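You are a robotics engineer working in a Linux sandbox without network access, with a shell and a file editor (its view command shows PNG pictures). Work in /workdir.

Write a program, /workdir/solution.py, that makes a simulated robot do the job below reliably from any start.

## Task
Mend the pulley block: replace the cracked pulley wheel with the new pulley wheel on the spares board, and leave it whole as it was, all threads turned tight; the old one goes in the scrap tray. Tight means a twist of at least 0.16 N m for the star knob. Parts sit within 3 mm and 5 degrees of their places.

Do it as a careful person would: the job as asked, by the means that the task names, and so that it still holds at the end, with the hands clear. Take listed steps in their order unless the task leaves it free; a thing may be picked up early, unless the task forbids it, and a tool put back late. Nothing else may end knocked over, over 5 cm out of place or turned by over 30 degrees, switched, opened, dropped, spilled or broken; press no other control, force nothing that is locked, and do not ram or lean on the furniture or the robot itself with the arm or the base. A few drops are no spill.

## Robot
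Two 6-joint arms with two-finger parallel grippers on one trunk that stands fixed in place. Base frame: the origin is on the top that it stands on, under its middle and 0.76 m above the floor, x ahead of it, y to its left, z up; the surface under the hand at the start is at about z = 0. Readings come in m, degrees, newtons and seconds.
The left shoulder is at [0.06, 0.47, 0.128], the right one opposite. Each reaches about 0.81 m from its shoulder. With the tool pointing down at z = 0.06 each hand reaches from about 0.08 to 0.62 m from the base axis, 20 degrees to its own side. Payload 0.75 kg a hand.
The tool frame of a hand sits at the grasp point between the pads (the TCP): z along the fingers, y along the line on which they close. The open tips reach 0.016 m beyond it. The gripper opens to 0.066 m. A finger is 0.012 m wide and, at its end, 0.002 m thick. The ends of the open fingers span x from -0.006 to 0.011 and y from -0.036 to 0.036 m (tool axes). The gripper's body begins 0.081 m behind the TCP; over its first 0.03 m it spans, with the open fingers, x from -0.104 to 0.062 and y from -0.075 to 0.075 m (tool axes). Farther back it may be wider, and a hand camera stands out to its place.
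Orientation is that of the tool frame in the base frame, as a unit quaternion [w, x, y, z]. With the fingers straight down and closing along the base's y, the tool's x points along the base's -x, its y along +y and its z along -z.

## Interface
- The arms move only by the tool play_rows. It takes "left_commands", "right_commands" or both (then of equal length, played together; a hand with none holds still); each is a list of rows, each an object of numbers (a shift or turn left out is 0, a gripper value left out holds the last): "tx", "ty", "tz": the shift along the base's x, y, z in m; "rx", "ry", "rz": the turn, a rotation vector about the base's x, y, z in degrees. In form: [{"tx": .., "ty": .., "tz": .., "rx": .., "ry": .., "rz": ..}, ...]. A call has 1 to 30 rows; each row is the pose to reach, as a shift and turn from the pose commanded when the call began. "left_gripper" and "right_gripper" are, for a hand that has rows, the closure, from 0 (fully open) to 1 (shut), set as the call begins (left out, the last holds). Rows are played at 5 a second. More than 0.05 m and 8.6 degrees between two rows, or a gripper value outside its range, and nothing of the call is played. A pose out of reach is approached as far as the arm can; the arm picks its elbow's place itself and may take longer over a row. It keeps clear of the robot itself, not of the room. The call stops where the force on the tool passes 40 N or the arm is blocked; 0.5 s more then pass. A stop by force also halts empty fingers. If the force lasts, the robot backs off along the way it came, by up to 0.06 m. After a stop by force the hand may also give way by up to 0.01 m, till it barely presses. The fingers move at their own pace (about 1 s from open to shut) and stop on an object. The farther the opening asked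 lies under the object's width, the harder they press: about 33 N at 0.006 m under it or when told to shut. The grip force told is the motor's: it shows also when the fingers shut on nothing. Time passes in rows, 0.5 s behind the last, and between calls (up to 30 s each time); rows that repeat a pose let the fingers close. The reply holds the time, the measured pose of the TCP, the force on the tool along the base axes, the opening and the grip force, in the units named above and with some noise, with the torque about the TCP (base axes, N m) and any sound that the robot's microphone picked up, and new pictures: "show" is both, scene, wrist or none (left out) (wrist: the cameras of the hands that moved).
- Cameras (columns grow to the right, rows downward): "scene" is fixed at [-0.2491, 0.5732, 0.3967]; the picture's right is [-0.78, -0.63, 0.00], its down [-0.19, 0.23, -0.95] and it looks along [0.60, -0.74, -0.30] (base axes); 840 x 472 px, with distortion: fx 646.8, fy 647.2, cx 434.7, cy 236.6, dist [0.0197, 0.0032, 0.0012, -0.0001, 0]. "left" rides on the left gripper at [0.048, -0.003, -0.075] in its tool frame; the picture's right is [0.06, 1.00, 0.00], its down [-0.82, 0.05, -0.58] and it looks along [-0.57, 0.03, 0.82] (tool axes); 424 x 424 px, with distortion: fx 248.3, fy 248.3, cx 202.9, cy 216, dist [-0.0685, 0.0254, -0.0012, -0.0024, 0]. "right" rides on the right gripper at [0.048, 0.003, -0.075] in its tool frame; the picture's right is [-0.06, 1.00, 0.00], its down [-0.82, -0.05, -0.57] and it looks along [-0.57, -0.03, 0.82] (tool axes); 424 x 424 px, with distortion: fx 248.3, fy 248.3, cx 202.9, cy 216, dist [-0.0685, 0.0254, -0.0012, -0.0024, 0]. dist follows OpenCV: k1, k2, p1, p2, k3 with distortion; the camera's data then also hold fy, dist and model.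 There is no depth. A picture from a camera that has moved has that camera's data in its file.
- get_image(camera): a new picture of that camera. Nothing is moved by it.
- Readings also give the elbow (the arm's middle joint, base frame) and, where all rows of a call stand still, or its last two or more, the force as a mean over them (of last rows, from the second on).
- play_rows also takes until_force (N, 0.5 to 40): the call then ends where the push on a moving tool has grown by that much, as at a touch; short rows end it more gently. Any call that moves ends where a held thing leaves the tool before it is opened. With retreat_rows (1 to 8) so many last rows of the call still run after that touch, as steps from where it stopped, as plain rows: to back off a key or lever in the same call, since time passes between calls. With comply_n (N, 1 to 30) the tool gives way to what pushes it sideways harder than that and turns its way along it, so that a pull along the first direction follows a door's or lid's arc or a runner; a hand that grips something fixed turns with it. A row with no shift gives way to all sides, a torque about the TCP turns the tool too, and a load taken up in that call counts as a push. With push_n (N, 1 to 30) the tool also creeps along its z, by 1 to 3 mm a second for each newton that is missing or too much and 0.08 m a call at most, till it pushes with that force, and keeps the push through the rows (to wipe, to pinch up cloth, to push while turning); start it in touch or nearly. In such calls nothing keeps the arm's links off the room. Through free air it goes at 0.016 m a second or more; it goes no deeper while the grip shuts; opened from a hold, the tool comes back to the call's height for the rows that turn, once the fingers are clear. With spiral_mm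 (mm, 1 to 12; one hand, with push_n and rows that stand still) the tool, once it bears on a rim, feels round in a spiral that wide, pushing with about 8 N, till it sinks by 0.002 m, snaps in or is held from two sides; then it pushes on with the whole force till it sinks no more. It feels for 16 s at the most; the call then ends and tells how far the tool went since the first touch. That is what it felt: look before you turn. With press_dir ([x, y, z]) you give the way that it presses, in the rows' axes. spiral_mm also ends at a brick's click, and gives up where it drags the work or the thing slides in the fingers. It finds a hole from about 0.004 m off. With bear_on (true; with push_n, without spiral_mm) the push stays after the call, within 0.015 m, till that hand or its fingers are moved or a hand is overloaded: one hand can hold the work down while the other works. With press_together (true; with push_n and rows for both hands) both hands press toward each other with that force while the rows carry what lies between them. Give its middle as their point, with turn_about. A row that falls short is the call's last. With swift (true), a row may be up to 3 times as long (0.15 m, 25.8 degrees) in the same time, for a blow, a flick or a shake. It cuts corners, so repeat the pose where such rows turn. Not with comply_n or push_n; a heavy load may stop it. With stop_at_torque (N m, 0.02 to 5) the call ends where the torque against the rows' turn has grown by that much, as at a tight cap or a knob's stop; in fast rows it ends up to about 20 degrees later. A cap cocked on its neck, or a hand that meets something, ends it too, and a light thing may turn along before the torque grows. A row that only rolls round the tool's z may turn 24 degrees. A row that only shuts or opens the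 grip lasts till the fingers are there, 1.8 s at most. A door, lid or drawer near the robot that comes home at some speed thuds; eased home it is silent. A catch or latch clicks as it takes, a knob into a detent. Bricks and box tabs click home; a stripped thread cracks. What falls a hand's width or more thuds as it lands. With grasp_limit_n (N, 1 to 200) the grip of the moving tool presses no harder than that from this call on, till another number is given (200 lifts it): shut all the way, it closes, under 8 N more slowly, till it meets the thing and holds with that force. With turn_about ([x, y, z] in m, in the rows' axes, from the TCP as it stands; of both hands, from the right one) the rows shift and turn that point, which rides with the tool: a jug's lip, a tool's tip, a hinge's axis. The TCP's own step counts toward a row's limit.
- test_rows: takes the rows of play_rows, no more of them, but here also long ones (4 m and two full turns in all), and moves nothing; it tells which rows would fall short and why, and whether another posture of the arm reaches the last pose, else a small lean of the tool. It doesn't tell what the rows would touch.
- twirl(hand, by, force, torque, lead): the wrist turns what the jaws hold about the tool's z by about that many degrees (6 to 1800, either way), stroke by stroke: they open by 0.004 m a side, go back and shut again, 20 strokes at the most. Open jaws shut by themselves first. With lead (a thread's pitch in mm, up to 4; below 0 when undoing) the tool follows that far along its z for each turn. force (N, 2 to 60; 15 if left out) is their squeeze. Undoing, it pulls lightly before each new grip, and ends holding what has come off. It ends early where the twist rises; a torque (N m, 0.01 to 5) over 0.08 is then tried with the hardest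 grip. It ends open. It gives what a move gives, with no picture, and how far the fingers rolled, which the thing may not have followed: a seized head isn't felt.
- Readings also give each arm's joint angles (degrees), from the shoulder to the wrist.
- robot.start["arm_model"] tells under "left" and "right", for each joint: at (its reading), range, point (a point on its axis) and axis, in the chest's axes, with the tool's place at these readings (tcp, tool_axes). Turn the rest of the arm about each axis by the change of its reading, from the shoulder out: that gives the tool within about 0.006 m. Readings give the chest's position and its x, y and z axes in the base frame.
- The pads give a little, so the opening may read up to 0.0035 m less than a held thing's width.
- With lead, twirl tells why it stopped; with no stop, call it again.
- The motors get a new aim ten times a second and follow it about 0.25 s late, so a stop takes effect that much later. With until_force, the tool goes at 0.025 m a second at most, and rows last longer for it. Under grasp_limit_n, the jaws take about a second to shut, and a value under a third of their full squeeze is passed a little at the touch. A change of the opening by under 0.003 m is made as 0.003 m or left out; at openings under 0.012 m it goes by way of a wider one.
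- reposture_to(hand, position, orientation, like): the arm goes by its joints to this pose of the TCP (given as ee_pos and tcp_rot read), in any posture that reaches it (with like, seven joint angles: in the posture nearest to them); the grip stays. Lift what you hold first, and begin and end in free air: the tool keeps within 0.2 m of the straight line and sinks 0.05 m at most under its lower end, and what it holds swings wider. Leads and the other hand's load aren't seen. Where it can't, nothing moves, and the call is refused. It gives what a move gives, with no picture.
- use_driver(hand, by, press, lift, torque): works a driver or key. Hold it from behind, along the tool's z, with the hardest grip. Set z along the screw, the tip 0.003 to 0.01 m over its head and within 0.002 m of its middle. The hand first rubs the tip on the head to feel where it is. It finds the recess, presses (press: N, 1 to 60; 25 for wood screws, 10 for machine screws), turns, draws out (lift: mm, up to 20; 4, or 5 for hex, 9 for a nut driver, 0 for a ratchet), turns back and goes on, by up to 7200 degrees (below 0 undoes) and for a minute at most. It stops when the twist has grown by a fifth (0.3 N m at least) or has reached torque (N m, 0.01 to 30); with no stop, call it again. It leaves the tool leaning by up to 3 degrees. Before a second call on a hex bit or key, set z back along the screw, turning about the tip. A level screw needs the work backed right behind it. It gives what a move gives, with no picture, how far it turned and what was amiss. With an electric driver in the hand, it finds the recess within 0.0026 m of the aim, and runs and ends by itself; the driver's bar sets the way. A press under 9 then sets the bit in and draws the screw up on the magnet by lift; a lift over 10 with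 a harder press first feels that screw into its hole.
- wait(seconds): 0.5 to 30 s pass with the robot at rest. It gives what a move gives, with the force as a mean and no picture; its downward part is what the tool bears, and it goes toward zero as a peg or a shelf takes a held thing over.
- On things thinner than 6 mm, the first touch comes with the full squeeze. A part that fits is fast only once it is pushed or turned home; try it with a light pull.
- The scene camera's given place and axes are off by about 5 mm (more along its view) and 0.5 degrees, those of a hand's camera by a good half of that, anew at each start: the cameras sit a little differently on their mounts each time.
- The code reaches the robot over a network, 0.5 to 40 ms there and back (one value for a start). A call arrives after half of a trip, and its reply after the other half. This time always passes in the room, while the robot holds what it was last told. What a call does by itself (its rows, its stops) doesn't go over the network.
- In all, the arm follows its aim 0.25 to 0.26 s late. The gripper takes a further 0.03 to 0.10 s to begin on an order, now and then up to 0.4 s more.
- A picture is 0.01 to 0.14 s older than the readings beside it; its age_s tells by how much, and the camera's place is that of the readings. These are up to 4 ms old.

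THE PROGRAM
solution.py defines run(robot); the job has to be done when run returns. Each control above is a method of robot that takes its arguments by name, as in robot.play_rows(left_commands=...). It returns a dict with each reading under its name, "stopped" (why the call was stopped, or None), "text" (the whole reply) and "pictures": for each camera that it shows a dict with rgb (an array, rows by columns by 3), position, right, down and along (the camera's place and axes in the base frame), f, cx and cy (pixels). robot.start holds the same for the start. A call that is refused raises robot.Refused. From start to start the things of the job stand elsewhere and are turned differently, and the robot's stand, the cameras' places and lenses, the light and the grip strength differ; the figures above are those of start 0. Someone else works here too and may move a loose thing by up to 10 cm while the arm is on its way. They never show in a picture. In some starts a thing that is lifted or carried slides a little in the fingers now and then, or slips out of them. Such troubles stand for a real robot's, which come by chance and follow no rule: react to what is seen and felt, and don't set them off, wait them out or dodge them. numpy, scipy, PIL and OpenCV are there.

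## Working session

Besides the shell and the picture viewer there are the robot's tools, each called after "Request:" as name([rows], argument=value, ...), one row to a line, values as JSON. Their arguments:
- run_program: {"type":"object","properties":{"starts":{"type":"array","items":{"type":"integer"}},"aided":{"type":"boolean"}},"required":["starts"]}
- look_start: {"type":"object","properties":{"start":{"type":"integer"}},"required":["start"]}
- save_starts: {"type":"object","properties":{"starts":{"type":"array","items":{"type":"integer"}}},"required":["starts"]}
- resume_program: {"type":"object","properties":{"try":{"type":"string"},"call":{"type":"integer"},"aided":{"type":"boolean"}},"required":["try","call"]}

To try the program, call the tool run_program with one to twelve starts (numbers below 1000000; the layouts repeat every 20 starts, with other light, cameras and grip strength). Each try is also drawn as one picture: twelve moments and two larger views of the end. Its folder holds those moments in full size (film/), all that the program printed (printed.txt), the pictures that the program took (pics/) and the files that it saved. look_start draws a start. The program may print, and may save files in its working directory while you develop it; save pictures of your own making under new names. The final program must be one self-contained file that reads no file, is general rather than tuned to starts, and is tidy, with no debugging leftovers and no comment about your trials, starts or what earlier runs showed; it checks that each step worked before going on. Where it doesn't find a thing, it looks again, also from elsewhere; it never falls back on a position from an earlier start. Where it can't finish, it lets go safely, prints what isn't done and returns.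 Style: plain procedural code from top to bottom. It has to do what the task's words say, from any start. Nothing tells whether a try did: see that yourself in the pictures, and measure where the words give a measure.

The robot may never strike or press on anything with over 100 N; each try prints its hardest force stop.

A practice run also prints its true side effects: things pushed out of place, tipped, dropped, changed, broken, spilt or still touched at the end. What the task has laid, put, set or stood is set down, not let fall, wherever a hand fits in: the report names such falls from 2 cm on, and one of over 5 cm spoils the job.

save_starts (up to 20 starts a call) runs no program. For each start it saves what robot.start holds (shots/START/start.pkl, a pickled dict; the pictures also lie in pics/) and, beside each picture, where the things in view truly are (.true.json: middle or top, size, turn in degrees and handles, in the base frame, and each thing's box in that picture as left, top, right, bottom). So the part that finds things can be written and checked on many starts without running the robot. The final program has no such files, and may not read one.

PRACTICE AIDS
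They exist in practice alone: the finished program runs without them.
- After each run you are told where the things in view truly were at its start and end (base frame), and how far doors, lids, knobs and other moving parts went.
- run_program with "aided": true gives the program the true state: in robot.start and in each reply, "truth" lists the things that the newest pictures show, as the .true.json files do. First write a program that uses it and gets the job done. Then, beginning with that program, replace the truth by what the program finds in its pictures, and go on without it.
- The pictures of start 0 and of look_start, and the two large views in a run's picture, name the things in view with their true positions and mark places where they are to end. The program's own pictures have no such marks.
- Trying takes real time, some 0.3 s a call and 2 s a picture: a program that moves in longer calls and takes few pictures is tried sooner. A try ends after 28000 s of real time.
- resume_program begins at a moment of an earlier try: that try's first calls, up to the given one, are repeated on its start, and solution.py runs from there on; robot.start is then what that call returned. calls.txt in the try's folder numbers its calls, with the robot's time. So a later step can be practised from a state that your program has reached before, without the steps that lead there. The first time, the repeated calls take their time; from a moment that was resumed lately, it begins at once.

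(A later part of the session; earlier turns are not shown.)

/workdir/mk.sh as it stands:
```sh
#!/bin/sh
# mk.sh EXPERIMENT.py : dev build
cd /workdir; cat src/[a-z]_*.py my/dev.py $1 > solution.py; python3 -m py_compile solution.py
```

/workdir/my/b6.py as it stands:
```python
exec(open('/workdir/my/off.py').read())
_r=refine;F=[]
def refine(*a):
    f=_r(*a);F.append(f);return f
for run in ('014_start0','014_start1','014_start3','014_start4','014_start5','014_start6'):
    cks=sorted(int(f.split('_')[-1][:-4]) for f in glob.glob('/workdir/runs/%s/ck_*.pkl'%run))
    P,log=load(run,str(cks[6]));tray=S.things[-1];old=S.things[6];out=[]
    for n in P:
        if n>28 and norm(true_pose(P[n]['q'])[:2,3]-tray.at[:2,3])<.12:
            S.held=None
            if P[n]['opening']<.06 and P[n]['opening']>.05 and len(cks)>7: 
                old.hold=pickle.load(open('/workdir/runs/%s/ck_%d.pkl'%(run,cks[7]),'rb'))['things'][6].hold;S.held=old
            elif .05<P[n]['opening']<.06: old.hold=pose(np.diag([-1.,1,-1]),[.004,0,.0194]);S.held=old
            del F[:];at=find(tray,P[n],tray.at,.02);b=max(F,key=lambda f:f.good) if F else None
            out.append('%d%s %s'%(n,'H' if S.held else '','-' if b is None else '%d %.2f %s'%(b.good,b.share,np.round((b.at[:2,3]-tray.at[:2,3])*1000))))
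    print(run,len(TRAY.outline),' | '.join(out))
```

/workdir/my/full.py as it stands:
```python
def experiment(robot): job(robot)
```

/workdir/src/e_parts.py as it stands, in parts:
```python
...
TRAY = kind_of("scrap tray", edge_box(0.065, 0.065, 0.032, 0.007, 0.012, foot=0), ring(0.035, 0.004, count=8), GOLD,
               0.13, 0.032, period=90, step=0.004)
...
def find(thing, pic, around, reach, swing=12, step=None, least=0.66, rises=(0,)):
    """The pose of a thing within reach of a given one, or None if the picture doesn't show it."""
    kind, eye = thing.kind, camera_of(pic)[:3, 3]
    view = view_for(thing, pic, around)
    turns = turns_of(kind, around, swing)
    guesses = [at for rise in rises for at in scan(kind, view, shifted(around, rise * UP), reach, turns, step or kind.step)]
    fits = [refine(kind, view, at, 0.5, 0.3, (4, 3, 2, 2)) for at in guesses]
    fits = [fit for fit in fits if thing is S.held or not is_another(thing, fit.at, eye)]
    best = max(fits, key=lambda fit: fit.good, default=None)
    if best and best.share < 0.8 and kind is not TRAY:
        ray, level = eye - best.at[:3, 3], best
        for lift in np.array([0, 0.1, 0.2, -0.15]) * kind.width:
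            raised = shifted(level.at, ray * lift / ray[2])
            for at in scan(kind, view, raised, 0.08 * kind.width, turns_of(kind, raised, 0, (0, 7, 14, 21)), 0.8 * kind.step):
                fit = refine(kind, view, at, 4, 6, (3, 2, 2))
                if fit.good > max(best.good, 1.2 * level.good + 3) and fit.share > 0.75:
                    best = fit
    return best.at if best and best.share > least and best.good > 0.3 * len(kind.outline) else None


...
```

View /workdir/my/z.png

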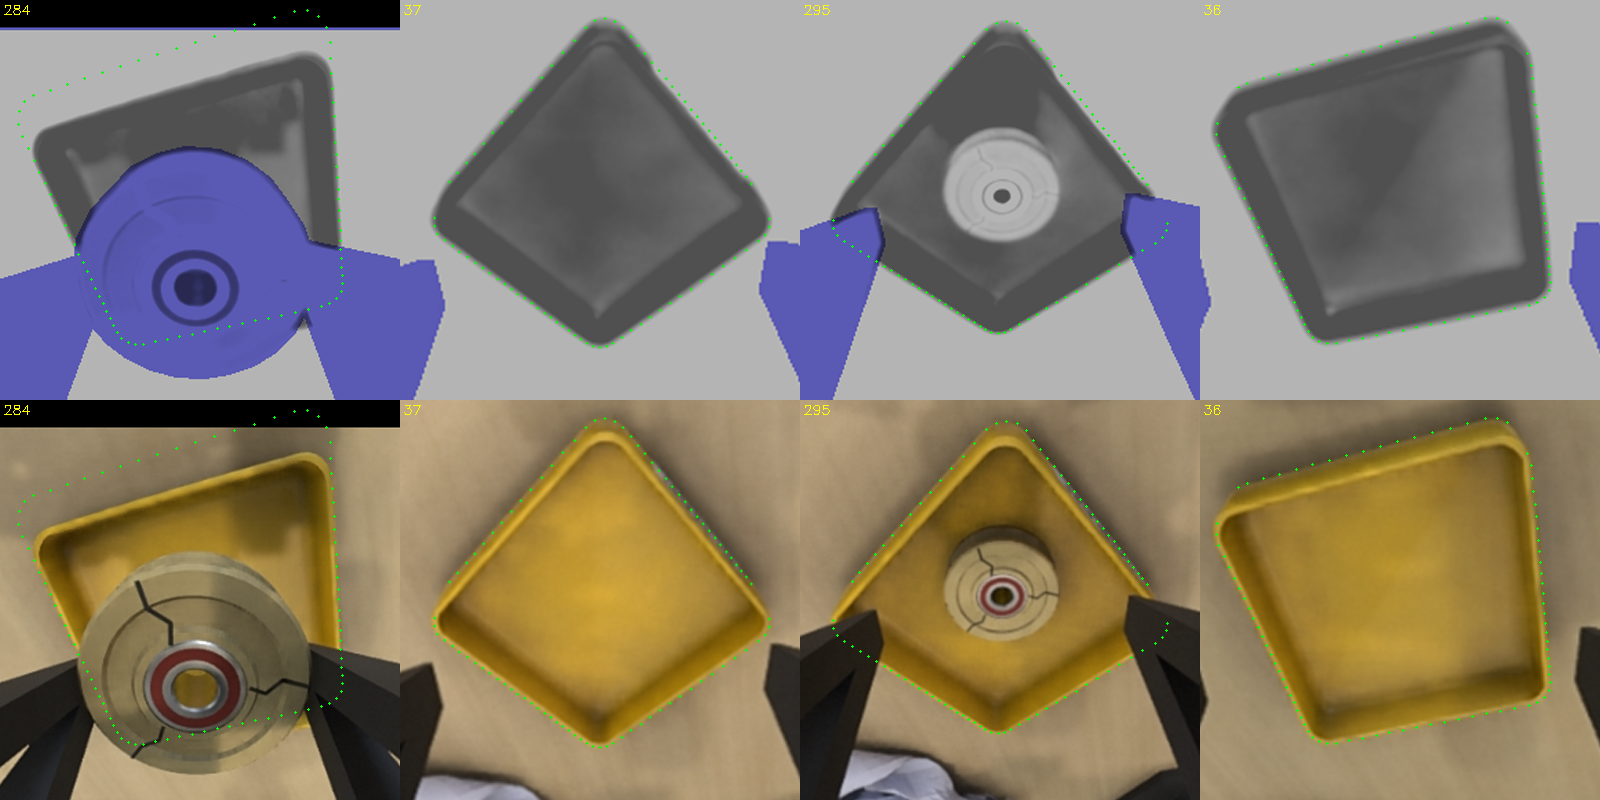

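```bash
cd /workdir && for f in 0.004 0.008 0.012; do sed -i "s/edge_box(0.065, 0.065, 0.032, 0.007, 0.012, foot=[0-9.]*), ring(0.0[0-9]*, 0.004, count=[0-9]*)/edge_box(0.065, 0.065, 0.032, 0.007, 0.012, foot=$f), ring(0.055, 0.004, count=12)/" src/e_parts.py; echo $f; python3 my/b6.py | cut -c1-260; done
```

```text
0.004
014_start0 86 288H 32 0.82 [-0. -2.] | 294 75 0.94 [-1. -0.]
014_start1 86 36 73 0.85 [-0.  1.] | 284H 43 0.98 [-1. -1.] | 286H 27 0.84 [0. 1.] | 288H 14 0.44 [-15.   4.] | 290H 17 0.61 [-2.  0.] | 292H 45 0.88 [-0.  0.] | 294H 29 0.88 [-0.  2.] | 296H 29 0.85 [-0.  2.] | 298H 25 0.89 [ 2. 10.] | 300H 3 0.09 [-12.  -8.]
014_start3 86 37 60 0.70 [-1.  1.] | 289H 44 1.00 [-0. -1.] | 295 51 0.70 [0. 2.]
014_start4 86 37 74 0.86 [-1.  2.] | 281H 40 1.00 [-1.  1.] | 287 67 0.96 [-1.  1.]
014_start5 86 37 79 0.92 [-1.  0.] | 296H 40 0.98 [-1. -2.] | 302 66 0.94 [-1. -0.]
014_start6 86 37 78 0.91 [-1.  1.] | 311H 40 0.98 [-0. -0.] | 317 64 0.93 [-1.  1.]
0.008
014_start0 86 288H 32 0.82 [-0. -2.] | 294 78 0.97 [-1. -3.]
014_start1 86 36 76 0.88 [-0.  1.] | 284H 43 0.98 [-1. -1.] | 286H 31 0.94 [-0.  0.] | 288H 14 0.47 [-11.   2.] | 290H 25 0.89 [-1.  0.] | 292H 49 0.96 [-1. -0.] | 294H 28 0.82 [-0.  1.] | 296H 30 0.88 [-0.  1.] | 298H 28 0.90 [0. 1.] | 300H 4 0.10 [-10. -15.]
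014_start3 86 37 68 0.79 [-0.  0.] | 289H 44 1.00 [-0. -1.] | 295 51 0.70 [0. 2.]
014_start4 86 37 81 0.94 [-1.  1.] | 281H 40 1.00 [-1.  1.] | 287 60 0.86 [-1.  1.]
014_start5 86 37 84 0.98 [-1. -1.] | 296H 40 0.98 [-1. -2.] | 302 66 0.94 [-1. -1.]
014_start6 86 37 80 0.93 [-1.  0.] | 311H 39 0.95 [-0. -0.] | 317 65 0.94 [-1. -0.]
0.012
014_start0 86 288H 32 0.82 [-0. -2.] | 294 63 0.79 [-1. -1.]
014_start1 86 36 81 0.94 [-1.  0.] | 284H 43 0.98 [-1. -1.] | 286H 30 0.91 [-1. -0.] | 288H 14 0.47 [-11.   1.] | 290H 24 0.89 [-1. -1.] | 292H 48 0.94 [-1. -0.] | 294H 32 0.94 [-1.  0.] | 296H 32 0.94 [-1.  0.] | 298H 30 0.97 [0. 0.] | 300H 5 0.13 [ -9. -15.]
014_start3 86 37 68 0.79 [-0. -0.] | 289H 44 1.00 [-0. -1.] | 295 55 0.75 [-0.  1.]
014_start4 86 37 85 0.99 [-1.  1.] | 281H 39 0.97 [-1.  1.] | 287 66 0.94 [-1.  1.]
014_start5 86 37 83 0.97 [-1. -1.] | 296H 40 0.98 [-1. -2.] | 302 70 1.00 [-1. -2.]
014_start6 86 37 81 0.94 [-1. -1.] | 311H 40 0.95 [-0. -0.] | 317 62 0.90 [-1. -1.]
```

```bash
cd /workdir && sed -i "s/0.007, 0.012, foot=[0-9.]*), ring(0.055/0.007, 0.012, foot=0.01), ring(0.055/" src/e_parts.py && python3 - <<'E'
s=open('/workdir/src/e_parts.py').read()
a='''    return best.at if best and best.share > least and'''
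s=s.replace(a,'''    least = min(least, 0.55) if kind is TRAY else least
'''+a)
open('/workdir/src/e_parts.py','w').write(s)
E
./mk.sh my/full.py && python3 -m pyflakes solution.py 2>/dev/null | head
```

```text
(no output)
```

Request:
run_program(starts=[0,1,6,7,8,9,10,11,12,13,14,15], aided=true)

```text
start 0: the program ran to its end; ended at 1472 s after 696 calls; force stops 0; side effects: none; picture: runs/015_start0/film.png
truly, at the start (base frame, m): pulley bracket middle [0.221, -0.063, 0.038], turned -81.0 degrees; pulley wheel middle [0.212, -0.014, 0.031], turned -81.0 degrees; nylon washer middle [0.212, -0.014, 0.062], turned -81.0 degrees; pulley wheel middle [0.275, -0.379, 0.019], turned -87.0 degrees; nylon washer middle [0.229, -0.113, 0.062], turned -81.0 degrees; cover plate middle [0.221, -0.063, 0.054], turned -81.0 degrees; star knob middle [0.212, -0.014, 0.079], turned -81.0 degrees; star knob middle [0.229, -0.113, 0.079], turned -81.0 degrees; cracked pulley wheel middle [0.229, -0.113, 0.031], turned -81.0 degrees; scrap top [0.291, 0.169, 0.004], turned -89.0 degrees; scrap tray middle [0.291, 0.169, 0.016], turned -89.0 degrees; spares board middle [0.297, -0.343, 0.011], turned -96.0 degrees; pulley block leaflet middle [0.564, -0.145, 0.133], turned -96.0 degrees; table box left latch middle [0.337, -0.477, 0.119], turned to 148.0 degrees (shut 0.0, open 150.0); tee shirt middle [0.536, 0.41, 0.022], its own corners (two of the hem, then the upper outer ends) [[0.791, 0.296, 0.003], [0.791, 0.458, 0.009], [0.446, 0.505, 0.035], [0.435, 0.303, 0.046]], the middle of its top edge [0.315, 0.414, 0.008], 34% lying open
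truly, at the end (base frame, m): pulley bracket middle [0.213, -0.073, 0.038], turned -82.0 degrees; pulley wheel middle [0.207, -0.023, 0.031], turned -83.0 degrees; nylon washer middle [0.207, -0.024, 0.062], turned -83.0 degrees; pulley wheel middle [0.22, -0.123, 0.031], turned -81.0 degrees; nylon washer middle [0.22, -0.123, 0.062], turned -82.0 degrees; cover plate middle [0.213, -0.073, 0.054], turned -82.0 degrees; star knob middle [0.207, -0.023, 0.079], turned 150.0 degrees; star knob middle [0.22, -0.122, 0.079], turned 138.0 degrees; cracked pulley wheel middle [0.285, 0.155, 0.014], turned -109.0 degrees; scrap top [0.291, 0.169, 0.004], turned -89.0 degrees; spares board middle [0.297, -0.343, 0.011], turned -96.0 degrees; pulley block leaflet middle [0.564, -0.145, 0.133], turned -96.0 degrees; tee shirt middle [0.536, 0.41, 0.022], its own corners (two of the hem, then the upper outer ends) [[0.791, 0.296, 0.003], [0.791, 0.458, 0.009], [0.446, 0.505, 0.035], [0.435, 0.303, 0.046]], the middle of its top edge [0.315, 0.414, 0.008], 34% lying open; scrap tray middle [0.291, 0.169, 0.016], turned -89.0 degrees; table box left latch middle [0.337, -0.477, 0.119], turned to 148.0 degrees (shut 0.0, open 150.0); shorts middle [0.539, 0.609, 0.01], its own corners (two of the hem, then the upper outer ends) [[0.277, 0.706, 0.002], [0.327, 0.475, 0.002], [0.792, 0.538, 0.014], [0.737, 0.736, 0.002]], the middle of its top edge [0.772, 0.619, 0.006], 49% lying open
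truly, parts that move: table box left latch turns from 0 (shut) to 150 (open) degrees: 148 at the start, 148 to 148 on the way, 148 at the end
                                                                                                                                                                                                                                                                                                                                                                                                                                                                                                                                                                                                                                                                                                                                                                                                                                                                                                                                                                                                                                                                                                                                                                                                                                                                                                                                                                                                                                                                                                                                                                                                                                                                                                                                                                                                                                                                                                                                                                                                                                                                                                                                                                                                                                                                                                                                                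                                                                                                                                                                                                               
done
calls 696 real 1023 sim 1472.1

start 1: the program ran to its end; ended at 1364 s after 646 calls; force stops 0; side effects: none; picture: runs/015_start1/film.png
truly, at the start (base frame, m): pulley bracket middle [0.23, -0.156, 0.038], turned -111.0 degrees; pulley wheel middle [0.248, -0.109, 0.031], turned -111.0 degrees; nylon washer middle [0.248, -0.109, 0.062], turned -111.0 degrees; pulley wheel middle [0.268, -0.457, 0.019], turned -143.0 degrees; nylon washer middle [0.212, -0.202, 0.062], turned -111.0 degrees; cover plate middle [0.23, -0.156, 0.054], turned -111.0 degrees; star knob middle [0.248, -0.109, 0.079], turned -111.0 degrees; star knob middle [0.212, -0.202, 0.079], turned -111.0 degrees; cracked pulley wheel middle [0.212, -0.202, 0.031], turned -111.0 degrees; scrap top [0.265, 0.069, 0.004], turned -100.0 degrees; table box left latch middle [0.337, -0.577, 0.119], turned to 148.0 degrees (shut 0.0, open 150.0); spares board middle [0.309, -0.442, 0.011], turned -89.0 degrees; pulley block leaflet middle [0.501, -0.301, 0.133], turned -92.0 degrees; sports vest middle [0.52, 0.607, 0.037], its own corners (two of the hem, then the upper outer ends) [[0.314, 0.647, 0.002], [0.743, 0.584, 0.009], [0.613, 0.615, 0.041], [0.388, 0.648, 0.04]], the middle of its top edge [0.496, 0.621, 0.072], 30% lying open; shorts middle [0.539, 0.509, 0.01], its own corners (two of the hem, then the upper outer ends) [[0.277, 0.606, 0.002], [0.327, 0.375, 0.002], [0.792, 0.438, 0.014], [0.737, 0.636, 0.002]], the middle of its top edge [0.772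, 0.52, 0.006], 49% lying open; tee shirt middle [0.536, 0.31, 0.022], its own corners (two of the hem, then the upper outer ends) [[0.791, 0.196, 0.003], [0.79, 0.359, 0.009], [0.446, 0.405, 0.035], [0.435, 0.203, 0.046]], the middle of its top edge [0.315, 0.314, 0.008], 34% lying open
truly, at the end (base frame, m): pulley bracket middle [0.226, -0.161, 0.038], turned -111.0 degrees; pulley wheel middle [0.245, -0.114, 0.031], turned -111.0 degrees; nylon washer middle [0.244, -0.114, 0.062], turned -112.0 degrees; pulley wheel middle [0.208, -0.207, 0.031], turned -171.0 degrees; nylon washer middle [0.208, -0.207, 0.062], turned -111.0 degrees; cover plate middle [0.227, -0.161, 0.054], turned -111.0 degrees; star knob middle [0.244, -0.114, 0.079], turned 137.0 degrees; star knob middle [0.208, -0.207, 0.079], turned 147.0 degrees; cracked pulley wheel middle [0.259, 0.056, 0.014], turned -110.0 degrees; scrap top [0.265, 0.069, 0.004], turned -100.0 degrees; sports vest middle [0.52, 0.607, 0.037], its own corners (two of the hem, then the upper outer ends) [[0.314, 0.647, 0.002], [0.743, 0.584, 0.009], [0.613, 0.615, 0.041], [0.388, 0.648, 0.04]], the middle of its top edge [0.496, 0.621, 0.072], 30% lying open; shorts middle [0.539, 0.509, 0.01], its own corners (two of the hem, then the upper outer ends) [[0.277, 0.606, 0.002], [0.327, 0.375, 0.002], [0.792, 0.438, 0.014], [0.737, 0.636, 0.002]], the middle of its top edge [0.772, 0.52, 0.006], 49% lying open; tee shirt middle [0.536, 0.31, 0.022], its own corners (two of the hem, then the upper outer ends) [[0.791, 0.196, 0.003], [0.79, 0.359, 0.009], [0.446, 0.405, 0.035], [0.435, 0.203, 0.046]], the middle of its top edge [0.315, 0.314, 0.008], 34% lying open; pulley block leaflet middle [0.501, -0.301, 0.133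], turned -92.0 degrees; spares board middle [0.309, -0.442, 0.011], turned -89.0 degrees; scrap tray middle [0.265, 0.069, 0.016], turned -100.0 degrees
truly, parts that move: table box left latch turns from 0 (shut) to 150 (open) degrees: 148 at the start, 148 to 148 on the way, 148 at the end
                                                                                                                                                                                                                                                                                                                                                                                                                                                                                                                                                                                                                                                                                                                                                                                                                                                                                                                                                                                                                                                                                                                                                                                                                                                                                                                                                                                                                                                                                                                                                                                                                                                                                                                                                                                                                                                                                                                                                                                                                                                                                                                                                                                      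                                                                                                                                                                                                                                                                                                                                                                          
done
calls 646 real 979 sim 1364.5

start 6: the program ran to its end; ended at 1460 s after 688 calls; force stops 0; side effects: none; picture: runs/015_start6/film.png
truly, at the start (base frame, m): pulley bracket middle [0.273, -0.113, 0.038], turned -94.0 degrees; pulley wheel middle [0.276, -0.063, 0.031], turned -94.0 degrees; nylon washer middle [0.276, -0.063, 0.062], turned -94.0 degrees; pulley wheel middle [0.202, -0.332, 0.018], turned 160.0 degrees; nylon washer middle [0.27, -0.163, 0.062], turned -94.0 degrees; cover plate middle [0.273, -0.113, 0.054], turned -94.0 degrees; star knob middle [0.276, -0.063, 0.079], turned -94.0 degrees; star knob middle [0.27, -0.163, 0.079], turned -94.0 degrees; cracked pulley wheel middle [0.27, -0.163, 0.031], turned -94.0 degrees; scrap top [0.196, 0.154, 0.004], turned -83.0 degrees; pulley block leaflet middle [0.508, -0.008, 0.133], turned -107.0 degrees; scrap tray middle [0.196, 0.154, 0.016], turned -83.0 degrees; spares board middle [0.268, -0.385, 0.011], turned -85.0 degrees; tee shirt middle [0.486, 0.36, 0.022], its own corners (two of the hem, then the upper outer ends) [[0.741, 0.246, 0.003], [0.741, 0.408, 0.009], [0.396, 0.455, 0.035], [0.385, 0.253, 0.046]], the middle of its top edge [0.265, 0.364, 0.008], 34% lying open
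truly, at the end (base frame, m): pulley bracket middle [0.265, -0.122, 0.038], turned -95.0 degrees; pulley wheel middle [0.27, -0.073, 0.031], turned -95.0 degrees; nylon washer middle [0.269, -0.073, 0.062], turned -96.0 degrees; pulley wheel middle [0.261, -0.172, 0.031], turned 174.0 degrees; nylon washer middle [0.26, -0.172, 0.062], turned -95.0 degrees; cover plate middle [0.265, -0.122, 0.054], turned -95.0 degrees; star knob middle [0.27, -0.073, 0.079], turned 142.0 degrees; star knob middle [0.261, -0.172, 0.079], turned 136.0 degrees; cracked pulley wheel middle [0.189, 0.141, 0.014], turned -102.0 degrees; scrap top [0.195, 0.154, 0.004], turned -83.0 degrees; spares board middle [0.268, -0.384, 0.011], turned -85.0 degrees; pulley block leaflet middle [0.508, -0.008, 0.133], turned -107.0 degrees; tee shirt middle [0.486, 0.36, 0.022], its own corners (two of the hem, then the upper outer ends) [[0.741, 0.246, 0.003], [0.741, 0.408, 0.009], [0.396, 0.455, 0.035], [0.385, 0.253, 0.046]], the middle of its top edge [0.265, 0.364, 0.008], 34% lying open; shorts middle [0.489, 0.559, 0.01], its own corners (two of the hem, then the upper outer ends) [[0.227, 0.656, 0.002], [0.277, 0.425, 0.002], [0.742, 0.488, 0.014], [0.687, 0.686, 0.002]], the middle of its top edge [0.722, 0.569, 0.006], 49% lying open; sports vest middle [0.47, 0.657, 0.037], its own corners (two of the hem, then the upper outer ends) [[0.264, 0.697, 0.002], [0.693, 0.634, 0.009], [0.564, 0.665, 0.041], [0.338, 0.698, 0.04]], the middle of its top edge [0.446, 0.671, 0.072], 30% lying open; scrap tray middle [0.195, 0.154, 0.016], turned -83.0 degrees
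truly, parts that move: table box left latch turns from 0 (shut) to 150 (open) degrees: 148 at the start, 148 to 148 on the way, 148 at the end
                                                                                                                                                                                                                                                                                                                                                                                                                                                                                                                                                                                                                                                                                                                                                                                                                                                                                                                                                                                                                                                                                                                                                                                                                                                                                                                                                                                                                                                                                                                                                                                                                                                                                                                                                                                                                                                                                                                                                                                                                                                                                                                                                                                                                                                                                                                                                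                                                                                                                                                                                                               
done
calls 688 real 1005 sim 1460.2

start 7: the program ran to its end; ended at 1379 s after 628 calls; force stops 0; side effects: none; picture: runs/015_start7/film.png
truly, at the start (base frame, m): pulley bracket middle [0.253, -0.234, 0.038], turned -109.0 degrees; brass spacer middle [0.27, -0.187, 0.046], turned -109.0 degrees; pulley wheel middle [0.27, -0.187, 0.031], turned -109.0 degrees; nylon washer middle [0.27, -0.187, 0.062], turned -109.0 degrees; brass spacer middle [0.237, -0.281, 0.046], turned -109.0 degrees; pulley wheel middle [0.289, -0.507, 0.017], turned 156.0 degrees; nylon washer middle [0.237, -0.281, 0.062], turned -109.0 degrees; cover plate middle [0.253, -0.234, 0.054], turned -109.0 degrees; star knob middle [0.27, -0.187, 0.079], turned -109.0 degrees; star knob middle [0.237, -0.281, 0.079], turned -109.0 degrees; cracked pulley wheel middle [0.237, -0.281, 0.031], turned -109.0 degrees; table box left latch middle [0.337, -0.577, 0.119], turned to 148.0 degrees (shut 0.0, open 150.0); spares board middle [0.296, -0.436, 0.011], turned -91.0 degrees; shorts middle [0.539, 0.509, 0.01], its own corners (two of the hem, then the upper outer ends) [[0.277, 0.606, 0.002], [0.327, 0.375, 0.002], [0.792, 0.438, 0.014], [0.737, 0.636, 0.002]], the middle of its top edge [0.772, 0.52, 0.006], 49% lying open; sports vest middle [0.52, 0.607, 0.037], its own corners (two of the hem, then the upper outer ends) [[0.314, 0.647, 0.002], [0.743, 0.584, 0.009], [0.613, 0.615, 0.041], [0.388, 0.648, 0.04]], the middle of its top edge [0.496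, 0.621, 0.072], 30% lying open; tee shirt middle [0.536, 0.31, 0.022], its own corners (two of the hem, then the upper outer ends) [[0.791, 0.196, 0.003], [0.79, 0.359, 0.009], [0.446, 0.405, 0.035], [0.435, 0.203, 0.046]], the middle of its top edge [0.315, 0.314, 0.008], 34% lying open
truly, at the end (base frame, m): pulley bracket middle [0.247, -0.241, 0.038], turned -109.0 degrees; brass spacer middle [0.263, -0.194, 0.046], turned -109.0 degrees; pulley wheel middle [0.263, -0.194, 0.031], turned -109.0 degrees; nylon washer middle [0.263, -0.194, 0.062], turned -109.0 degrees; brass spacer middle [0.23, -0.288, 0.046], turned -110.0 degrees; pulley wheel middle [0.231, -0.288, 0.031], turned 127.0 degrees; nylon washer middle [0.23, -0.288, 0.062], turned -110.0 degrees; cover plate middle [0.247, -0.241, 0.054], turned -109.0 degrees; star knob middle [0.263, -0.194, 0.079], turned 134.0 degrees; star knob middle [0.23, -0.288, 0.079], turned 127.0 degrees; cracked pulley wheel middle [0.32, -0.012, 0.014], turned -120.0 degrees; spares board middle [0.296, -0.436, 0.011], turned -91.0 degrees; shorts middle [0.539, 0.509, 0.01], its own corners (two of the hem, then the upper outer ends) [[0.277, 0.606, 0.002], [0.327, 0.375, 0.002], [0.792, 0.438, 0.014], [0.737, 0.636, 0.002]], the middle of its top edge [0.772, 0.52, 0.006], 49% lying open; sports vest middle [0.52, 0.607, 0.037], its own corners (two of the hem, then the upper outer ends) [[0.314, 0.647, 0.002], [0.743, 0.584, 0.009], [0.613, 0.615, 0.041], [0.388, 0.648, 0.04]], the middle of its top edge [0.496, 0.621, 0.072], 30% lying open; tee shirt middle [0.536, 0.31, 0.022], its own corners (two of the hem, then the upper outer ends) [[0.791, 0.196, 0.003], [0.79, 0.359, 0.009], [0.446, 0.405, 0.035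], [0.435, 0.203, 0.046]], the middle of its top edge [0.315, 0.314, 0.008], 34% lying open; table box left latch middle [0.337, -0.577, 0.119], turned to 148.0 degrees (shut 0.0, open 150.0)
truly, parts that move: table box left latch turns from 0 (shut) to 150 (open) degrees: 148 at the start, 148 to 148 on the way, 148 at the end
                                                                                                                                                                                                                                                                                                                                                                                                                                                                                                                                                                                                                                                                                                                                                                                                                                                                                                                                                                                                                                                                                                                                                                                                                                                                                                                                                                                                                                                                                                                                                                                                                                                                                                                                                                                                                                                                                                                                                                                                                                                                                                                                                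                                                                                                                                                                                                                                                                                                                                                                                                                
done
calls 628 real 973 sim 1378.9

start 8: the program ran to its end; ended at 834 s after 403 calls; force stops 0; side effects: none; picture: runs/015_start8/film.png
truly, at the start (base frame, m): pulley bracket middle [0.216, -0.08, 0.038], turned -134.0 degrees; brass spacer middle [0.25, -0.044, 0.046], turned -134.0 degrees; pulley wheel middle [0.25, -0.044, 0.031], turned -134.0 degrees; nylon washer middle [0.25, -0.044, 0.062], turned -134.0 degrees; brass spacer middle [0.181, -0.116, 0.046], turned -134.0 degrees; pulley wheel middle [0.221, -0.402, 0.019], turned 41.0 degrees; nylon washer middle [0.181, -0.116, 0.062], turned -134.0 degrees; cover plate middle [0.216, -0.08, 0.054], turned -134.0 degrees; star knob middle [0.25, -0.044, 0.079], turned -134.0 degrees; star knob middle [0.181, -0.116, 0.079], turned -134.0 degrees; cracked pulley wheel middle [0.181, -0.116, 0.031], turned -134.0 degrees; scrap top [0.232, 0.149, 0.004], turned -92.0 degrees; scrap tray middle [0.232, 0.149, 0.016], turned -92.0 degrees; pulley block leaflet middle [0.513, -0.175, 0.133], turned -102.0 degrees; spares board middle [0.253, -0.378, 0.011], turned -99.0 degrees; tee shirt middle [0.486, 0.36, 0.022], its own corners (two of the hem, then the upper outer ends) [[0.741, 0.246, 0.003], [0.741, 0.408, 0.009], [0.396, 0.455, 0.035], [0.385, 0.253, 0.046]], the middle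 of its top edge [0.265, 0.364, 0.008], 34% lying open
truly, at the end (base frame, m): pulley bracket middle [0.214, -0.083, 0.038], turned -134.0 degrees; brass spacer middle [0.249, -0.047, 0.046], turned -134.0 degrees; pulley wheel middle [0.249, -0.047, 0.031], turned -134.0 degrees; brass spacer middle [0.179, -0.119, 0.017], turned -134.0 degrees; pulley wheel middle [0.221, -0.402, 0.019], turned 41.0 degrees; cover plate middle [0.286, -0.148, 0.004], turned -134.0 degrees; star knob middle [0.195, -0.233, 0.013], turned -104.0 degrees; star knob middle [0.167, 0.008, 0.013], turned -104.0 degrees; cracked pulley wheel middle [0.229, 0.136, 0.014], turned -105.0 degrees; scrap top [0.232, 0.149, 0.004], turned -92.0 degrees; spares board middle [0.253, -0.378, 0.011], turned -99.0 degrees; table box left latch middle [0.287, -0.527, 0.119], turned to 148.0 degrees (shut 0.0, open 150.0); storage box middle [0.29, -0.7, 0.08], turned -89.0 degrees; tee shirt middle [0.486, 0.36, 0.022], its own corners (two of the hem, then the upper outer ends) [[0.741, 0.246, 0.003], [0.741, 0.408, 0.009], [0.396, 0.455, 0.035], [0.385, 0.253, 0.046]], the middle of its top edge [0.265, 0.364, 0.008], 34% lying open; shorts middle [0.489, 0.559, 0.01], its own corners (two of the hem, then the upper outer ends) [[0.227, 0.656, 0.002], [0.277, 0.425, 0.002], [0.742, 0.488, 0.014], [0.687, 0.686, 0.002]], the middle of its top edge [0.722, 0.569, 0.006], 49% lying open; sports vest middle [0.47, 0.657, 0.037], its own corners (two of the hem, then the upper outer ends) [[0.264, 0.697, 0.002], [0.693, 0.634, 0.009], [0.564, 0.665, 0.041], [0.338, 0.698, 0.04]], the middle of its top edge [0.446, 0.671, 0.072], 30% lying open
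truly, parts that move: table box left latch turns from 0 (shut) to 150 (open) degrees: 148 at the start, 148 to 148 on the way, 148 at the end
                                                                                                                                                                                                                                                                                                                                                                                                                                                                                                                                                                                                                                                                                                                                                                                                                                                                                                                                                                                                                                                                                                                                                                                                                                                                                                                                                                                                                                                                                                                                                                                                                                                                                                                                                                                                                                                                                                                                                                                                                                                                                                                                                                                                                                                                                                                                                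                                                                                                                                                                        
Trouble('the new wheel could not be gripped')
calls 403 real 512 sim 833.5

start 9: the program ran to its end; ended at 1525 s after 700 calls; force stops 0; side effects: none; picture: runs/015_start9/film.png
truly, at the start (base frame, m): pulley bracket middle [0.258, -0.071, 0.038], turned -37.0 degrees; brass spacer middle [0.218, -0.041, 0.046], turned -37.0 degrees; pulley wheel middle [0.218, -0.041, 0.031], turned -37.0 degrees; nylon washer middle [0.218, -0.041, 0.062], turned -37.0 degrees; brass spacer middle [0.298, -0.101, 0.046], turned -37.0 degrees; pulley wheel middle [0.334, -0.416, 0.019], turned -175.0 degrees; nylon washer middle [0.298, -0.101, 0.062], turned -37.0 degrees; cover plate middle [0.258, -0.071, 0.054], turned -37.0 degrees; star knob middle [0.218, -0.041, 0.079], turned -37.0 degrees; star knob middle [0.298, -0.101, 0.079], turned -37.0 degrees; cracked pulley wheel middle [0.298, -0.101, 0.031], turned -37.0 degrees; scrap top [0.322, 0.128, 0.004], turned -93.0 degrees; scrap tray middle [0.322, 0.128, 0.016], turned -93.0 degrees; pulley block leaflet middle [0.569, -0.009, 0.133], turned -98.0 degrees; spares board middle [0.296, -0.392, 0.011], turned -107.0 degrees; table box left latch middle [0.337, -0.527, 0.119], turned to 148.0 degrees (shut 0.0, open 150.0)
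truly, at the end (base frame, m): pulley bracket middle [0.26, -0.089, 0.038], turned -38.0 degrees; brass spacer middle [0.221, -0.058, 0.046], turned -38.0 degrees; pulley wheel middle [0.221, -0.058, 0.031], turned -38.0 degrees; nylon washer middle [0.221, -0.059, 0.062], turned -33.0 degrees; brass spacer middle [0.299, -0.12, 0.046], turned -38.0 degrees; pulley wheel middle [0.299, -0.119, 0.031], turned -128.0 degrees; nylon washer middle [0.3, -0.12, 0.062], turned -30.0 degrees; cover plate middle [0.26, -0.089, 0.054], turned -38.0 degrees; star knob middle [0.221, -0.059, 0.079], turned -157.0 degrees; star knob middle [0.3, -0.12, 0.079], turned -167.0 degrees; cracked pulley wheel middle [0.315, 0.115, 0.014], turned -114.0 degrees; scrap top [0.322, 0.128, 0.004], turned -93.0 degrees; pulley block leaflet middle [0.569, -0.009, 0.133], turned -98.0 degrees; scrap tray middle [0.322, 0.128, 0.016], turned -93.0 degrees; tee shirt middle [0.536, 0.36, 0.022], its own corners (two of the hem, then the upper outer ends) [[0.791, 0.246, 0.003], [0.791, 0.408, 0.009], [0.446, 0.455, 0.035], [0.435, 0.253, 0.046]], the middle of its top edge [0.315, 0.364, 0.008], 34% lying open; spares board middle [0.296, -0.392, 0.011], turned -107.0 degrees
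truly, parts that move: table box left latch turns from 0 (shut) to 150 (open) degrees: 148 at the start, 148 to 148 on the way, 148 at the end
                                                                                                                                                                                                                                                                                                                                                                                                                                                                                                                                                                                                                                                                                                                                                                                                                                                                                                                                                                                                                                                                                                                                                                                                                                                                                                                                                                                                                                                                                                                                                                                                                                                                                                                                                                                                                                                                                                                                                                                                                                                                                                                                                                                                                                                                                                                                                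                                                                                                                                                                                                               
done
calls 700 real 1038 sim 1524.7

start 10: the program ran to its end; ended at 1411 s after 671 calls; force stops 0; side effects: none; picture: runs/015_start10/film.png
truly, at the start (base frame, m): pulley bracket middle [0.313, -0.142, 0.038], turned -85.0 degrees; pulley wheel middle [0.309, -0.092, 0.031], turned -85.0 degrees; nylon washer middle [0.309, -0.092, 0.062], turned -85.0 degrees; pulley wheel middle [0.303, -0.434, 0.019], turned -35.0 degrees; nylon washer middle [0.317, -0.192, 0.062], turned -85.0 degrees; cover plate middle [0.313, -0.142, 0.054], turned -85.0 degrees; star knob middle [0.309, -0.092, 0.079], turned -85.0 degrees; star knob middle [0.317, -0.192, 0.079], turned -85.0 degrees; cracked pulley wheel middle [0.317, -0.192, 0.031], turned -85.0 degrees; scrap top [0.318, 0.128, 0.004], turned -121.0 degrees; table box left latch middle [0.337, -0.527, 0.119], turned to 148.0 degrees (shut 0.0, open 150.0); spares board middle [0.307, -0.382, 0.011], turned -108.0 degrees; pulley block leaflet middle [0.571, -0.239, 0.133], turned -100.0 degrees; tee shirt middle [0.536, 0.36, 0.022], its own corners (two of the hem, then the upper outer ends) [[0.791, 0.246, 0.003], [0.791, 0.408, 0.009], [0.446, 0.455, 0.035], [0.435, 0.253, 0.046]], the middle of its top edge [0.315, 0.364, 0.008], 34% lying open; shorts middle [0.539, 0.559, 0.01], its own corners (two of the hem, then the upper outer ends) [[0.277, 0.656, 0.002], [0.327, 0.425, 0.002], [0.792, 0.488, 0.014], [0.737, 0.686, 0.002]], the middle of its top edge [0.772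, 0.569, 0.006], 49% lying open; sports vest middle [0.52, 0.657, 0.037], its own corners (two of the hem, then the upper outer ends) [[0.314, 0.697, 0.002], [0.743, 0.634, 0.009], [0.614, 0.665, 0.041], [0.388, 0.698, 0.04]], the middle of its top edge [0.496, 0.671, 0.072], 30% lying open
truly, at the end (base frame, m): pulley bracket middle [0.308, -0.148, 0.038], turned -87.0 degrees; pulley wheel middle [0.306, -0.099, 0.031], turned -87.0 degrees; nylon washer middle [0.306, -0.099, 0.062], turned -87.0 degrees; pulley wheel middle [0.31, -0.199, 0.031], turned -27.0 degrees; nylon washer middle [0.311, -0.198, 0.062], turned -86.0 degrees; cover plate middle [0.307, -0.149, 0.054], turned -87.0 degrees; star knob middle [0.305, -0.098, 0.079], turned 129.0 degrees; star knob middle [0.311, -0.198, 0.079], turned -180.0 degrees; cracked pulley wheel middle [0.308, 0.112, 0.014], turned -114.0 degrees; scrap top [0.316, 0.129, 0.004], turned -121.0 degrees; spares board middle [0.307, -0.382, 0.011], turned -108.0 degrees; pulley block leaflet middle [0.571, -0.239, 0.133], turned -100.0 degrees; tee shirt middle [0.536, 0.36, 0.022], its own corners (two of the hem, then the upper outer ends) [[0.791, 0.246, 0.003], [0.791, 0.408, 0.009], [0.446, 0.455, 0.035], [0.435, 0.253, 0.046]], the middle of its top edge [0.315, 0.364, 0.008], 34% lying open; shorts middle [0.539, 0.559, 0.01], its own corners (two of the hem, then the upper outer ends) [[0.277, 0.656, 0.002], [0.327, 0.425, 0.002], [0.792, 0.488, 0.014], [0.737, 0.686, 0.002]], the middle of its top edge [0.772, 0.569, 0.006], 49% lying open; sports vest middle [0.52, 0.657, 0.037], its own corners (two of the hem, then the upper outer ends) [[0.314, 0.697, 0.002], [0.743, 0.634, 0.009], [0.614, 0.665, 0.041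], [0.388, 0.698, 0.04]], the middle of its top edge [0.496, 0.671, 0.072], 30% lying open; table box left latch middle [0.337, -0.527, 0.119], turned to 148.0 degrees (shut 0.0, open 150.0)
truly, parts that move: table box left latch turns from 0 (shut) to 150 (open) degrees: 148 at the start, 148 to 148 on the way, 148 at the end
                                                                                                                                                                                                                                                                                                                                                                                                                                                                                                                                                                                                                                                                                                                                                                                                                                                                                                                                                                                                                                                                                                                                                                                                                                                                                                                                                                                                                                                                                                                                                                                                                                                                                                                                                                                                                                                                                                                                                                                                                                                                                                                                                 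                                                                                                                                                                                                                                                                                                                                                                                                               
done
calls 671 real 957 sim 1411.0

start 11: the program ran to its end; ended at 1351 s after 630 calls; force stops 0; side effects: none; picture: runs/015_start11/film.png
truly, at the start (base frame, m): pulley bracket middle [0.286, -0.15, 0.038], turned -131.0 degrees; brass spacer middle [0.319, -0.112, 0.046], turned -131.0 degrees; pulley wheel middle [0.319, -0.112, 0.031], turned -131.0 degrees; nylon washer middle [0.319, -0.112, 0.062], turned -131.0 degrees; brass spacer middle [0.253, -0.188, 0.046], turned -131.0 degrees; pulley wheel middle [0.325, -0.383, 0.018], turned 16.0 degrees; nylon washer middle [0.253, -0.188, 0.062], turned -131.0 degrees; cover plate middle [0.286, -0.15, 0.054], turned -131.0 degrees; star knob middle [0.319, -0.112, 0.079], turned -131.0 degrees; star knob middle [0.253, -0.188, 0.079], turned -131.0 degrees; cracked pulley wheel middle [0.253, -0.188, 0.031], turned -131.0 degrees; scrap top [0.255, 0.085, 0.004], turned -77.0 degrees; shorts middle [0.539, 0.509, 0.01], its own corners (two of the hem, then the upper outer ends) [[0.277, 0.606, 0.002], [0.327, 0.375, 0.002], [0.792, 0.438, 0.014], [0.737, 0.636, 0.002]], the middle of its top edge [0.772, 0.519, 0.006], 49% lying open; sports vest middle [0.52, 0.607, 0.037], its own corners (two of the hem, then the upper outer ends) [[0.314, 0.647, 0.002], [0.743, 0.584,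 0.009], [0.614, 0.615, 0.041], [0.388, 0.648, 0.04]], the middle of its top edge [0.496, 0.621, 0.072], 30% lying open; tee shirt middle [0.536, 0.31, 0.022], its own corners (two of the hem, then the upper outer ends) [[0.791, 0.196, 0.003], [0.791, 0.358, 0.009], [0.446, 0.405, 0.035], [0.435, 0.203, 0.046]], the middle of its top edge [0.315, 0.314, 0.008], 34% lying open; table box left latch middle [0.337, -0.577, 0.119], turned to 148.0 degrees (shut 0.0, open 150.0)
truly, at the end (base frame, m): pulley bracket middle [0.283, -0.153, 0.038], turned -131.0 degrees; brass spacer middle [0.316, -0.115, 0.046], turned -131.0 degrees; pulley wheel middle [0.316, -0.115, 0.031], turned -131.0 degrees; nylon washer middle [0.316, -0.115, 0.062], turned -131.0 degrees; brass spacer middle [0.25, -0.191, 0.046], turned -128.0 degrees; pulley wheel middle [0.25, -0.191, 0.031], turned -36.0 degrees; nylon washer middle [0.251, -0.19, 0.062], turned -131.0 degrees; cover plate middle [0.283, -0.153, 0.054], turned -131.0 degrees; star knob middle [0.316, -0.115, 0.079], turned 135.0 degrees; star knob middle [0.25, -0.191, 0.079], turned 134.0 degrees; cracked pulley wheel middle [0.25, 0.07, 0.014], turned -109.0 degrees; scrap top [0.255, 0.085, 0.004], turned -77.0 degrees; shorts middle [0.539, 0.509, 0.01], its own corners (two of the hem, then the upper outer ends) [[0.277, 0.606, 0.002], [0.327, 0.375, 0.002], [0.792, 0.438, 0.014], [0.737, 0.636, 0.002]], the middle of its top edge [0.772, 0.519, 0.006], 49% lying open; sports vest middle [0.52, 0.607, 0.037], its own corners (two of the hem, then the upper outer ends) [[0.314, 0.647, 0.002], [0.743, 0.584, 0.009], [0.614, 0.615, 0.041], [0.388, 0.648, 0.04]], the middle of its top edge [0.496, 0.621, 0.072], 30%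 lying open; tee shirt middle [0.536, 0.31, 0.022], its own corners (two of the hem, then the upper outer ends) [[0.791, 0.196, 0.003], [0.791, 0.358, 0.009], [0.446, 0.405, 0.035], [0.435, 0.203, 0.046]], the middle of its top edge [0.315, 0.314, 0.008], 34% lying open; spares board middle [0.307, -0.444, 0.011], turned -111.0 degrees
truly, parts that move: table box left latch turns from 0 (shut) to 150 (open) degrees: 148 at the start, 148 to 148 on the way, 148 at the end
                                                                                                                                                                                                                                                                                                                                                                                                                                                                                                                                                                                                                                                                                                                                                                                                                                                                                                                                                                                                                                                                                                                                                                                                                                                                                                                                                                                                                                                                                                                                                                                                                                                                                                                                                                                                                                                                                                                                                                                              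                                                                                                                                                                                                                                                                                                                                                                                                                                                                                                                                                                 
done
calls 630 real 1025 sim 1351.4

start 12: the program ran to its end; ended at 1427 s after 672 calls; force stops 1, the hardest at 51 N; side effects: none; picture: runs/015_start12/film.png
truly, at the start (base frame, m): pulley bracket middle [0.214, -0.17, 0.038], turned -61.0 degrees; pulley wheel middle [0.189, -0.126, 0.031], turned -61.0 degrees; nylon washer middle [0.189, -0.126, 0.062], turned -61.0 degrees; pulley wheel middle [0.233, -0.457, 0.019], turned -66.0 degrees; nylon washer middle [0.238, -0.214, 0.062], turned -61.0 degrees; cover plate middle [0.214, -0.17, 0.054], turned -61.0 degrees; star knob middle [0.189, -0.126, 0.079], turned -61.0 degrees; star knob middle [0.238, -0.214, 0.079], turned -61.0 degrees; cracked pulley wheel middle [0.238, -0.214, 0.031], turned -61.0 degrees; scrap top [0.207, 0.116, 0.004], turned -118.0 degrees; table box left latch middle [0.287, -0.577, 0.119], turned to 148.0 degrees (shut 0.0, open 150.0); shorts middle [0.489, 0.509, 0.01], its own corners (two of the hem, then the upper outer ends) [[0.227, 0.606, 0.002], [0.277, 0.375, 0.002], [0.742, 0.438, 0.014], [0.687, 0.636, 0.002]], the middle of its top edge [0.722, 0.519, 0.006], 49% lying open; sports vest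 middle [0.47, 0.607, 0.037], its own corners (two of the hem, then the upper outer ends) [[0.264, 0.647, 0.002], [0.693, 0.584, 0.009], [0.564, 0.615, 0.041], [0.338, 0.648, 0.04]], the middle of its top edge [0.446, 0.621, 0.072], 30% lying open; spares board middle [0.259, -0.486, 0.011], turned -101.0 degrees; tee shirt middle [0.486, 0.31, 0.022], its own corners (two of the hem, then the upper outer ends) [[0.741, 0.196, 0.003], [0.741, 0.358, 0.009], [0.396, 0.405, 0.035], [0.385, 0.203, 0.046]], the middle of its top edge [0.265, 0.314, 0.008], 34% lying open; storage box middle [0.29, -0.75, 0.08], turned -89.0 degrees
truly, at the end (base frame, m): pulley bracket middle [0.21, -0.175, 0.038], turned -62.0 degrees; pulley wheel middle [0.186, -0.131, 0.031], turned -62.0 degrees; nylon washer middle [0.187, -0.131, 0.062], turned -63.0 degrees; pulley wheel middle [0.234, -0.218, 0.031], turned -42.0 degrees; nylon washer middle [0.234, -0.219, 0.062], turned -63.0 degrees; cover plate middle [0.211, -0.174, 0.054], turned -62.0 degrees; star knob middle [0.186, -0.131, 0.079], turned -148.0 degrees; star knob middle [0.234, -0.219, 0.079], turned -171.0 degrees; cracked pulley wheel middle [0.206, 0.102, 0.014], turned -105.0 degrees; scrap top [0.211, 0.115, 0.004], turned -118.0 degrees; shorts middle [0.489, 0.509, 0.01], its own corners (two of the hem, then the upper outer ends) [[0.227, 0.606, 0.002], [0.277, 0.375, 0.002], [0.742, 0.438, 0.014], [0.687, 0.636, 0.002]], the middle of its top edge [0.722, 0.519, 0.006], 49% lying open; sports vest middle [0.47, 0.607, 0.037], its own corners (two of the hem, then the upper outer ends) [[0.264, 0.647, 0.002], [0.693, 0.584, 0.009], [0.564, 0.615, 0.041], [0.338, 0.648, 0.04]], the middle of its top edge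 [0.446, 0.621, 0.072], 30% lying open; pulley block leaflet middle [0.461, -0.066, 0.133], turned -96.0 degrees; tee shirt middle [0.486, 0.31, 0.022], its own corners (two of the hem, then the upper outer ends) [[0.741, 0.196, 0.003], [0.741, 0.358, 0.009], [0.396, 0.405, 0.035], [0.385, 0.203, 0.046]], the middle of its top edge [0.265, 0.314, 0.008], 34% lying open; spares board middle [0.259, -0.486, 0.011], turned -101.0 degrees; table box left latch middle [0.287, -0.577, 0.119], turned to 148.0 degrees (shut 0.0, open 150.0)
truly, parts that move: table box left latch turns from 0 (shut) to 150 (open) degrees: 148 at the start, 148 to 148 on the way, 148 at the end
                                                                                                                                                                                                                                                                                                                                                                                                                                                                                                                                                                                                                                                                                                                                                                                                                                                                                                                                                                                                                                                                                                                                                                                                                                                                                                                                                                                                                                                                                                                                                                                                                                                                                                                                                                                     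                                                                                                                                                                                                                                                                                                                                                                                                                                                                                                                                                                                                                                                                                                                                                                           
done
calls 672 real 962 sim 1426.8

start 13: the program ran to its end; ended at 1383 s after 660 calls; force stops 0; side effects: none; picture: runs/015_start13/film.png
truly, at the start (base frame, m): pulley bracket middle [0.236, -0.102, 0.038], turned -140.0 degrees; brass spacer middle [0.274, -0.07, 0.046], turned -140.0 degrees; pulley wheel middle [0.274, -0.07, 0.031], turned -140.0 degrees; nylon washer middle [0.274, -0.07, 0.062], turned -140.0 degrees; brass spacer middle [0.197, -0.134, 0.046], turned -140.0 degrees; pulley wheel middle [0.245, -0.382, 0.019], turned 0.0 degrees; nylon washer middle [0.197, -0.134, 0.062], turned -140.0 degrees; cover plate middle [0.236, -0.102, 0.054], turned -140.0 degrees; star knob middle [0.274, -0.07, 0.079], turned -140.0 degrees; star knob middle [0.197, -0.134, 0.079], turned -140.0 degrees; cracked pulley wheel middle [0.197, -0.134, 0.031], turned -140.0 degrees; scrap top [0.267, 0.137, 0.004], turned -97.0 degrees; scrap tray middle [0.267, 0.137, 0.016], turned -97.0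 degrees; pulley block leaflet middle [0.522, -0.103, 0.133], turned -83.0 degrees; spares board middle [0.254, -0.347, 0.011], turned -106.0 degrees; table box left latch middle [0.287, -0.527, 0.119], turned to 148.0 degrees (shut 0.0, open 150.0)
truly, at the end (base frame, m): pulley bracket middle [0.235, -0.11, 0.038], turned -140.0 degrees; brass spacer middle [0.273, -0.077, 0.046], turned -140.0 degrees; pulley wheel middle [0.273, -0.077, 0.031], turned -140.0 degrees; nylon washer middle [0.273, -0.078, 0.062], turned -132.0 degrees; brass spacer middle [0.197, -0.141, 0.046], turned -139.0 degrees; pulley wheel middle [0.197, -0.141, 0.031], turned -49.0 degrees; nylon washer middle [0.197, -0.141, 0.062], turned -125.0 degrees; cover plate middle [0.235, -0.109, 0.054], turned -140.0 degrees; star knob middle [0.273, -0.077, 0.079], turned 76.0 degrees; star knob middle [0.197, -0.142, 0.079], turned 83.0 degrees; cracked pulley wheel middle [0.263, 0.125, 0.014], turned -108.0 degrees; scrap top [0.266, 0.137, 0.004], turned -97.0 degrees; spares board middle [0.254, -0.347, 0.011], turned -106.0 degrees; tee shirt middle [0.486, 0.36, 0.022], its own corners (two of the hem, then the upper outer ends) [[0.741, 0.246, 0.003], [0.741, 0.408, 0.009], [0.396, 0.455, 0.035], [0.385, 0.253, 0.046]], the middle of its top edge [0.265, 0.364, 0.008], 34% lying open; pulley block leaflet middle [0.522, -0.103, 0.133], turned -83.0 degrees; scrap tray middle [0.266, 0.137, 0.016], turned -97.0 degrees
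truly, parts that move: table box left latch turns from 0 (shut) to 150 (open) degrees: 148 at the start, 148 to 148 on the way, 148 at the end
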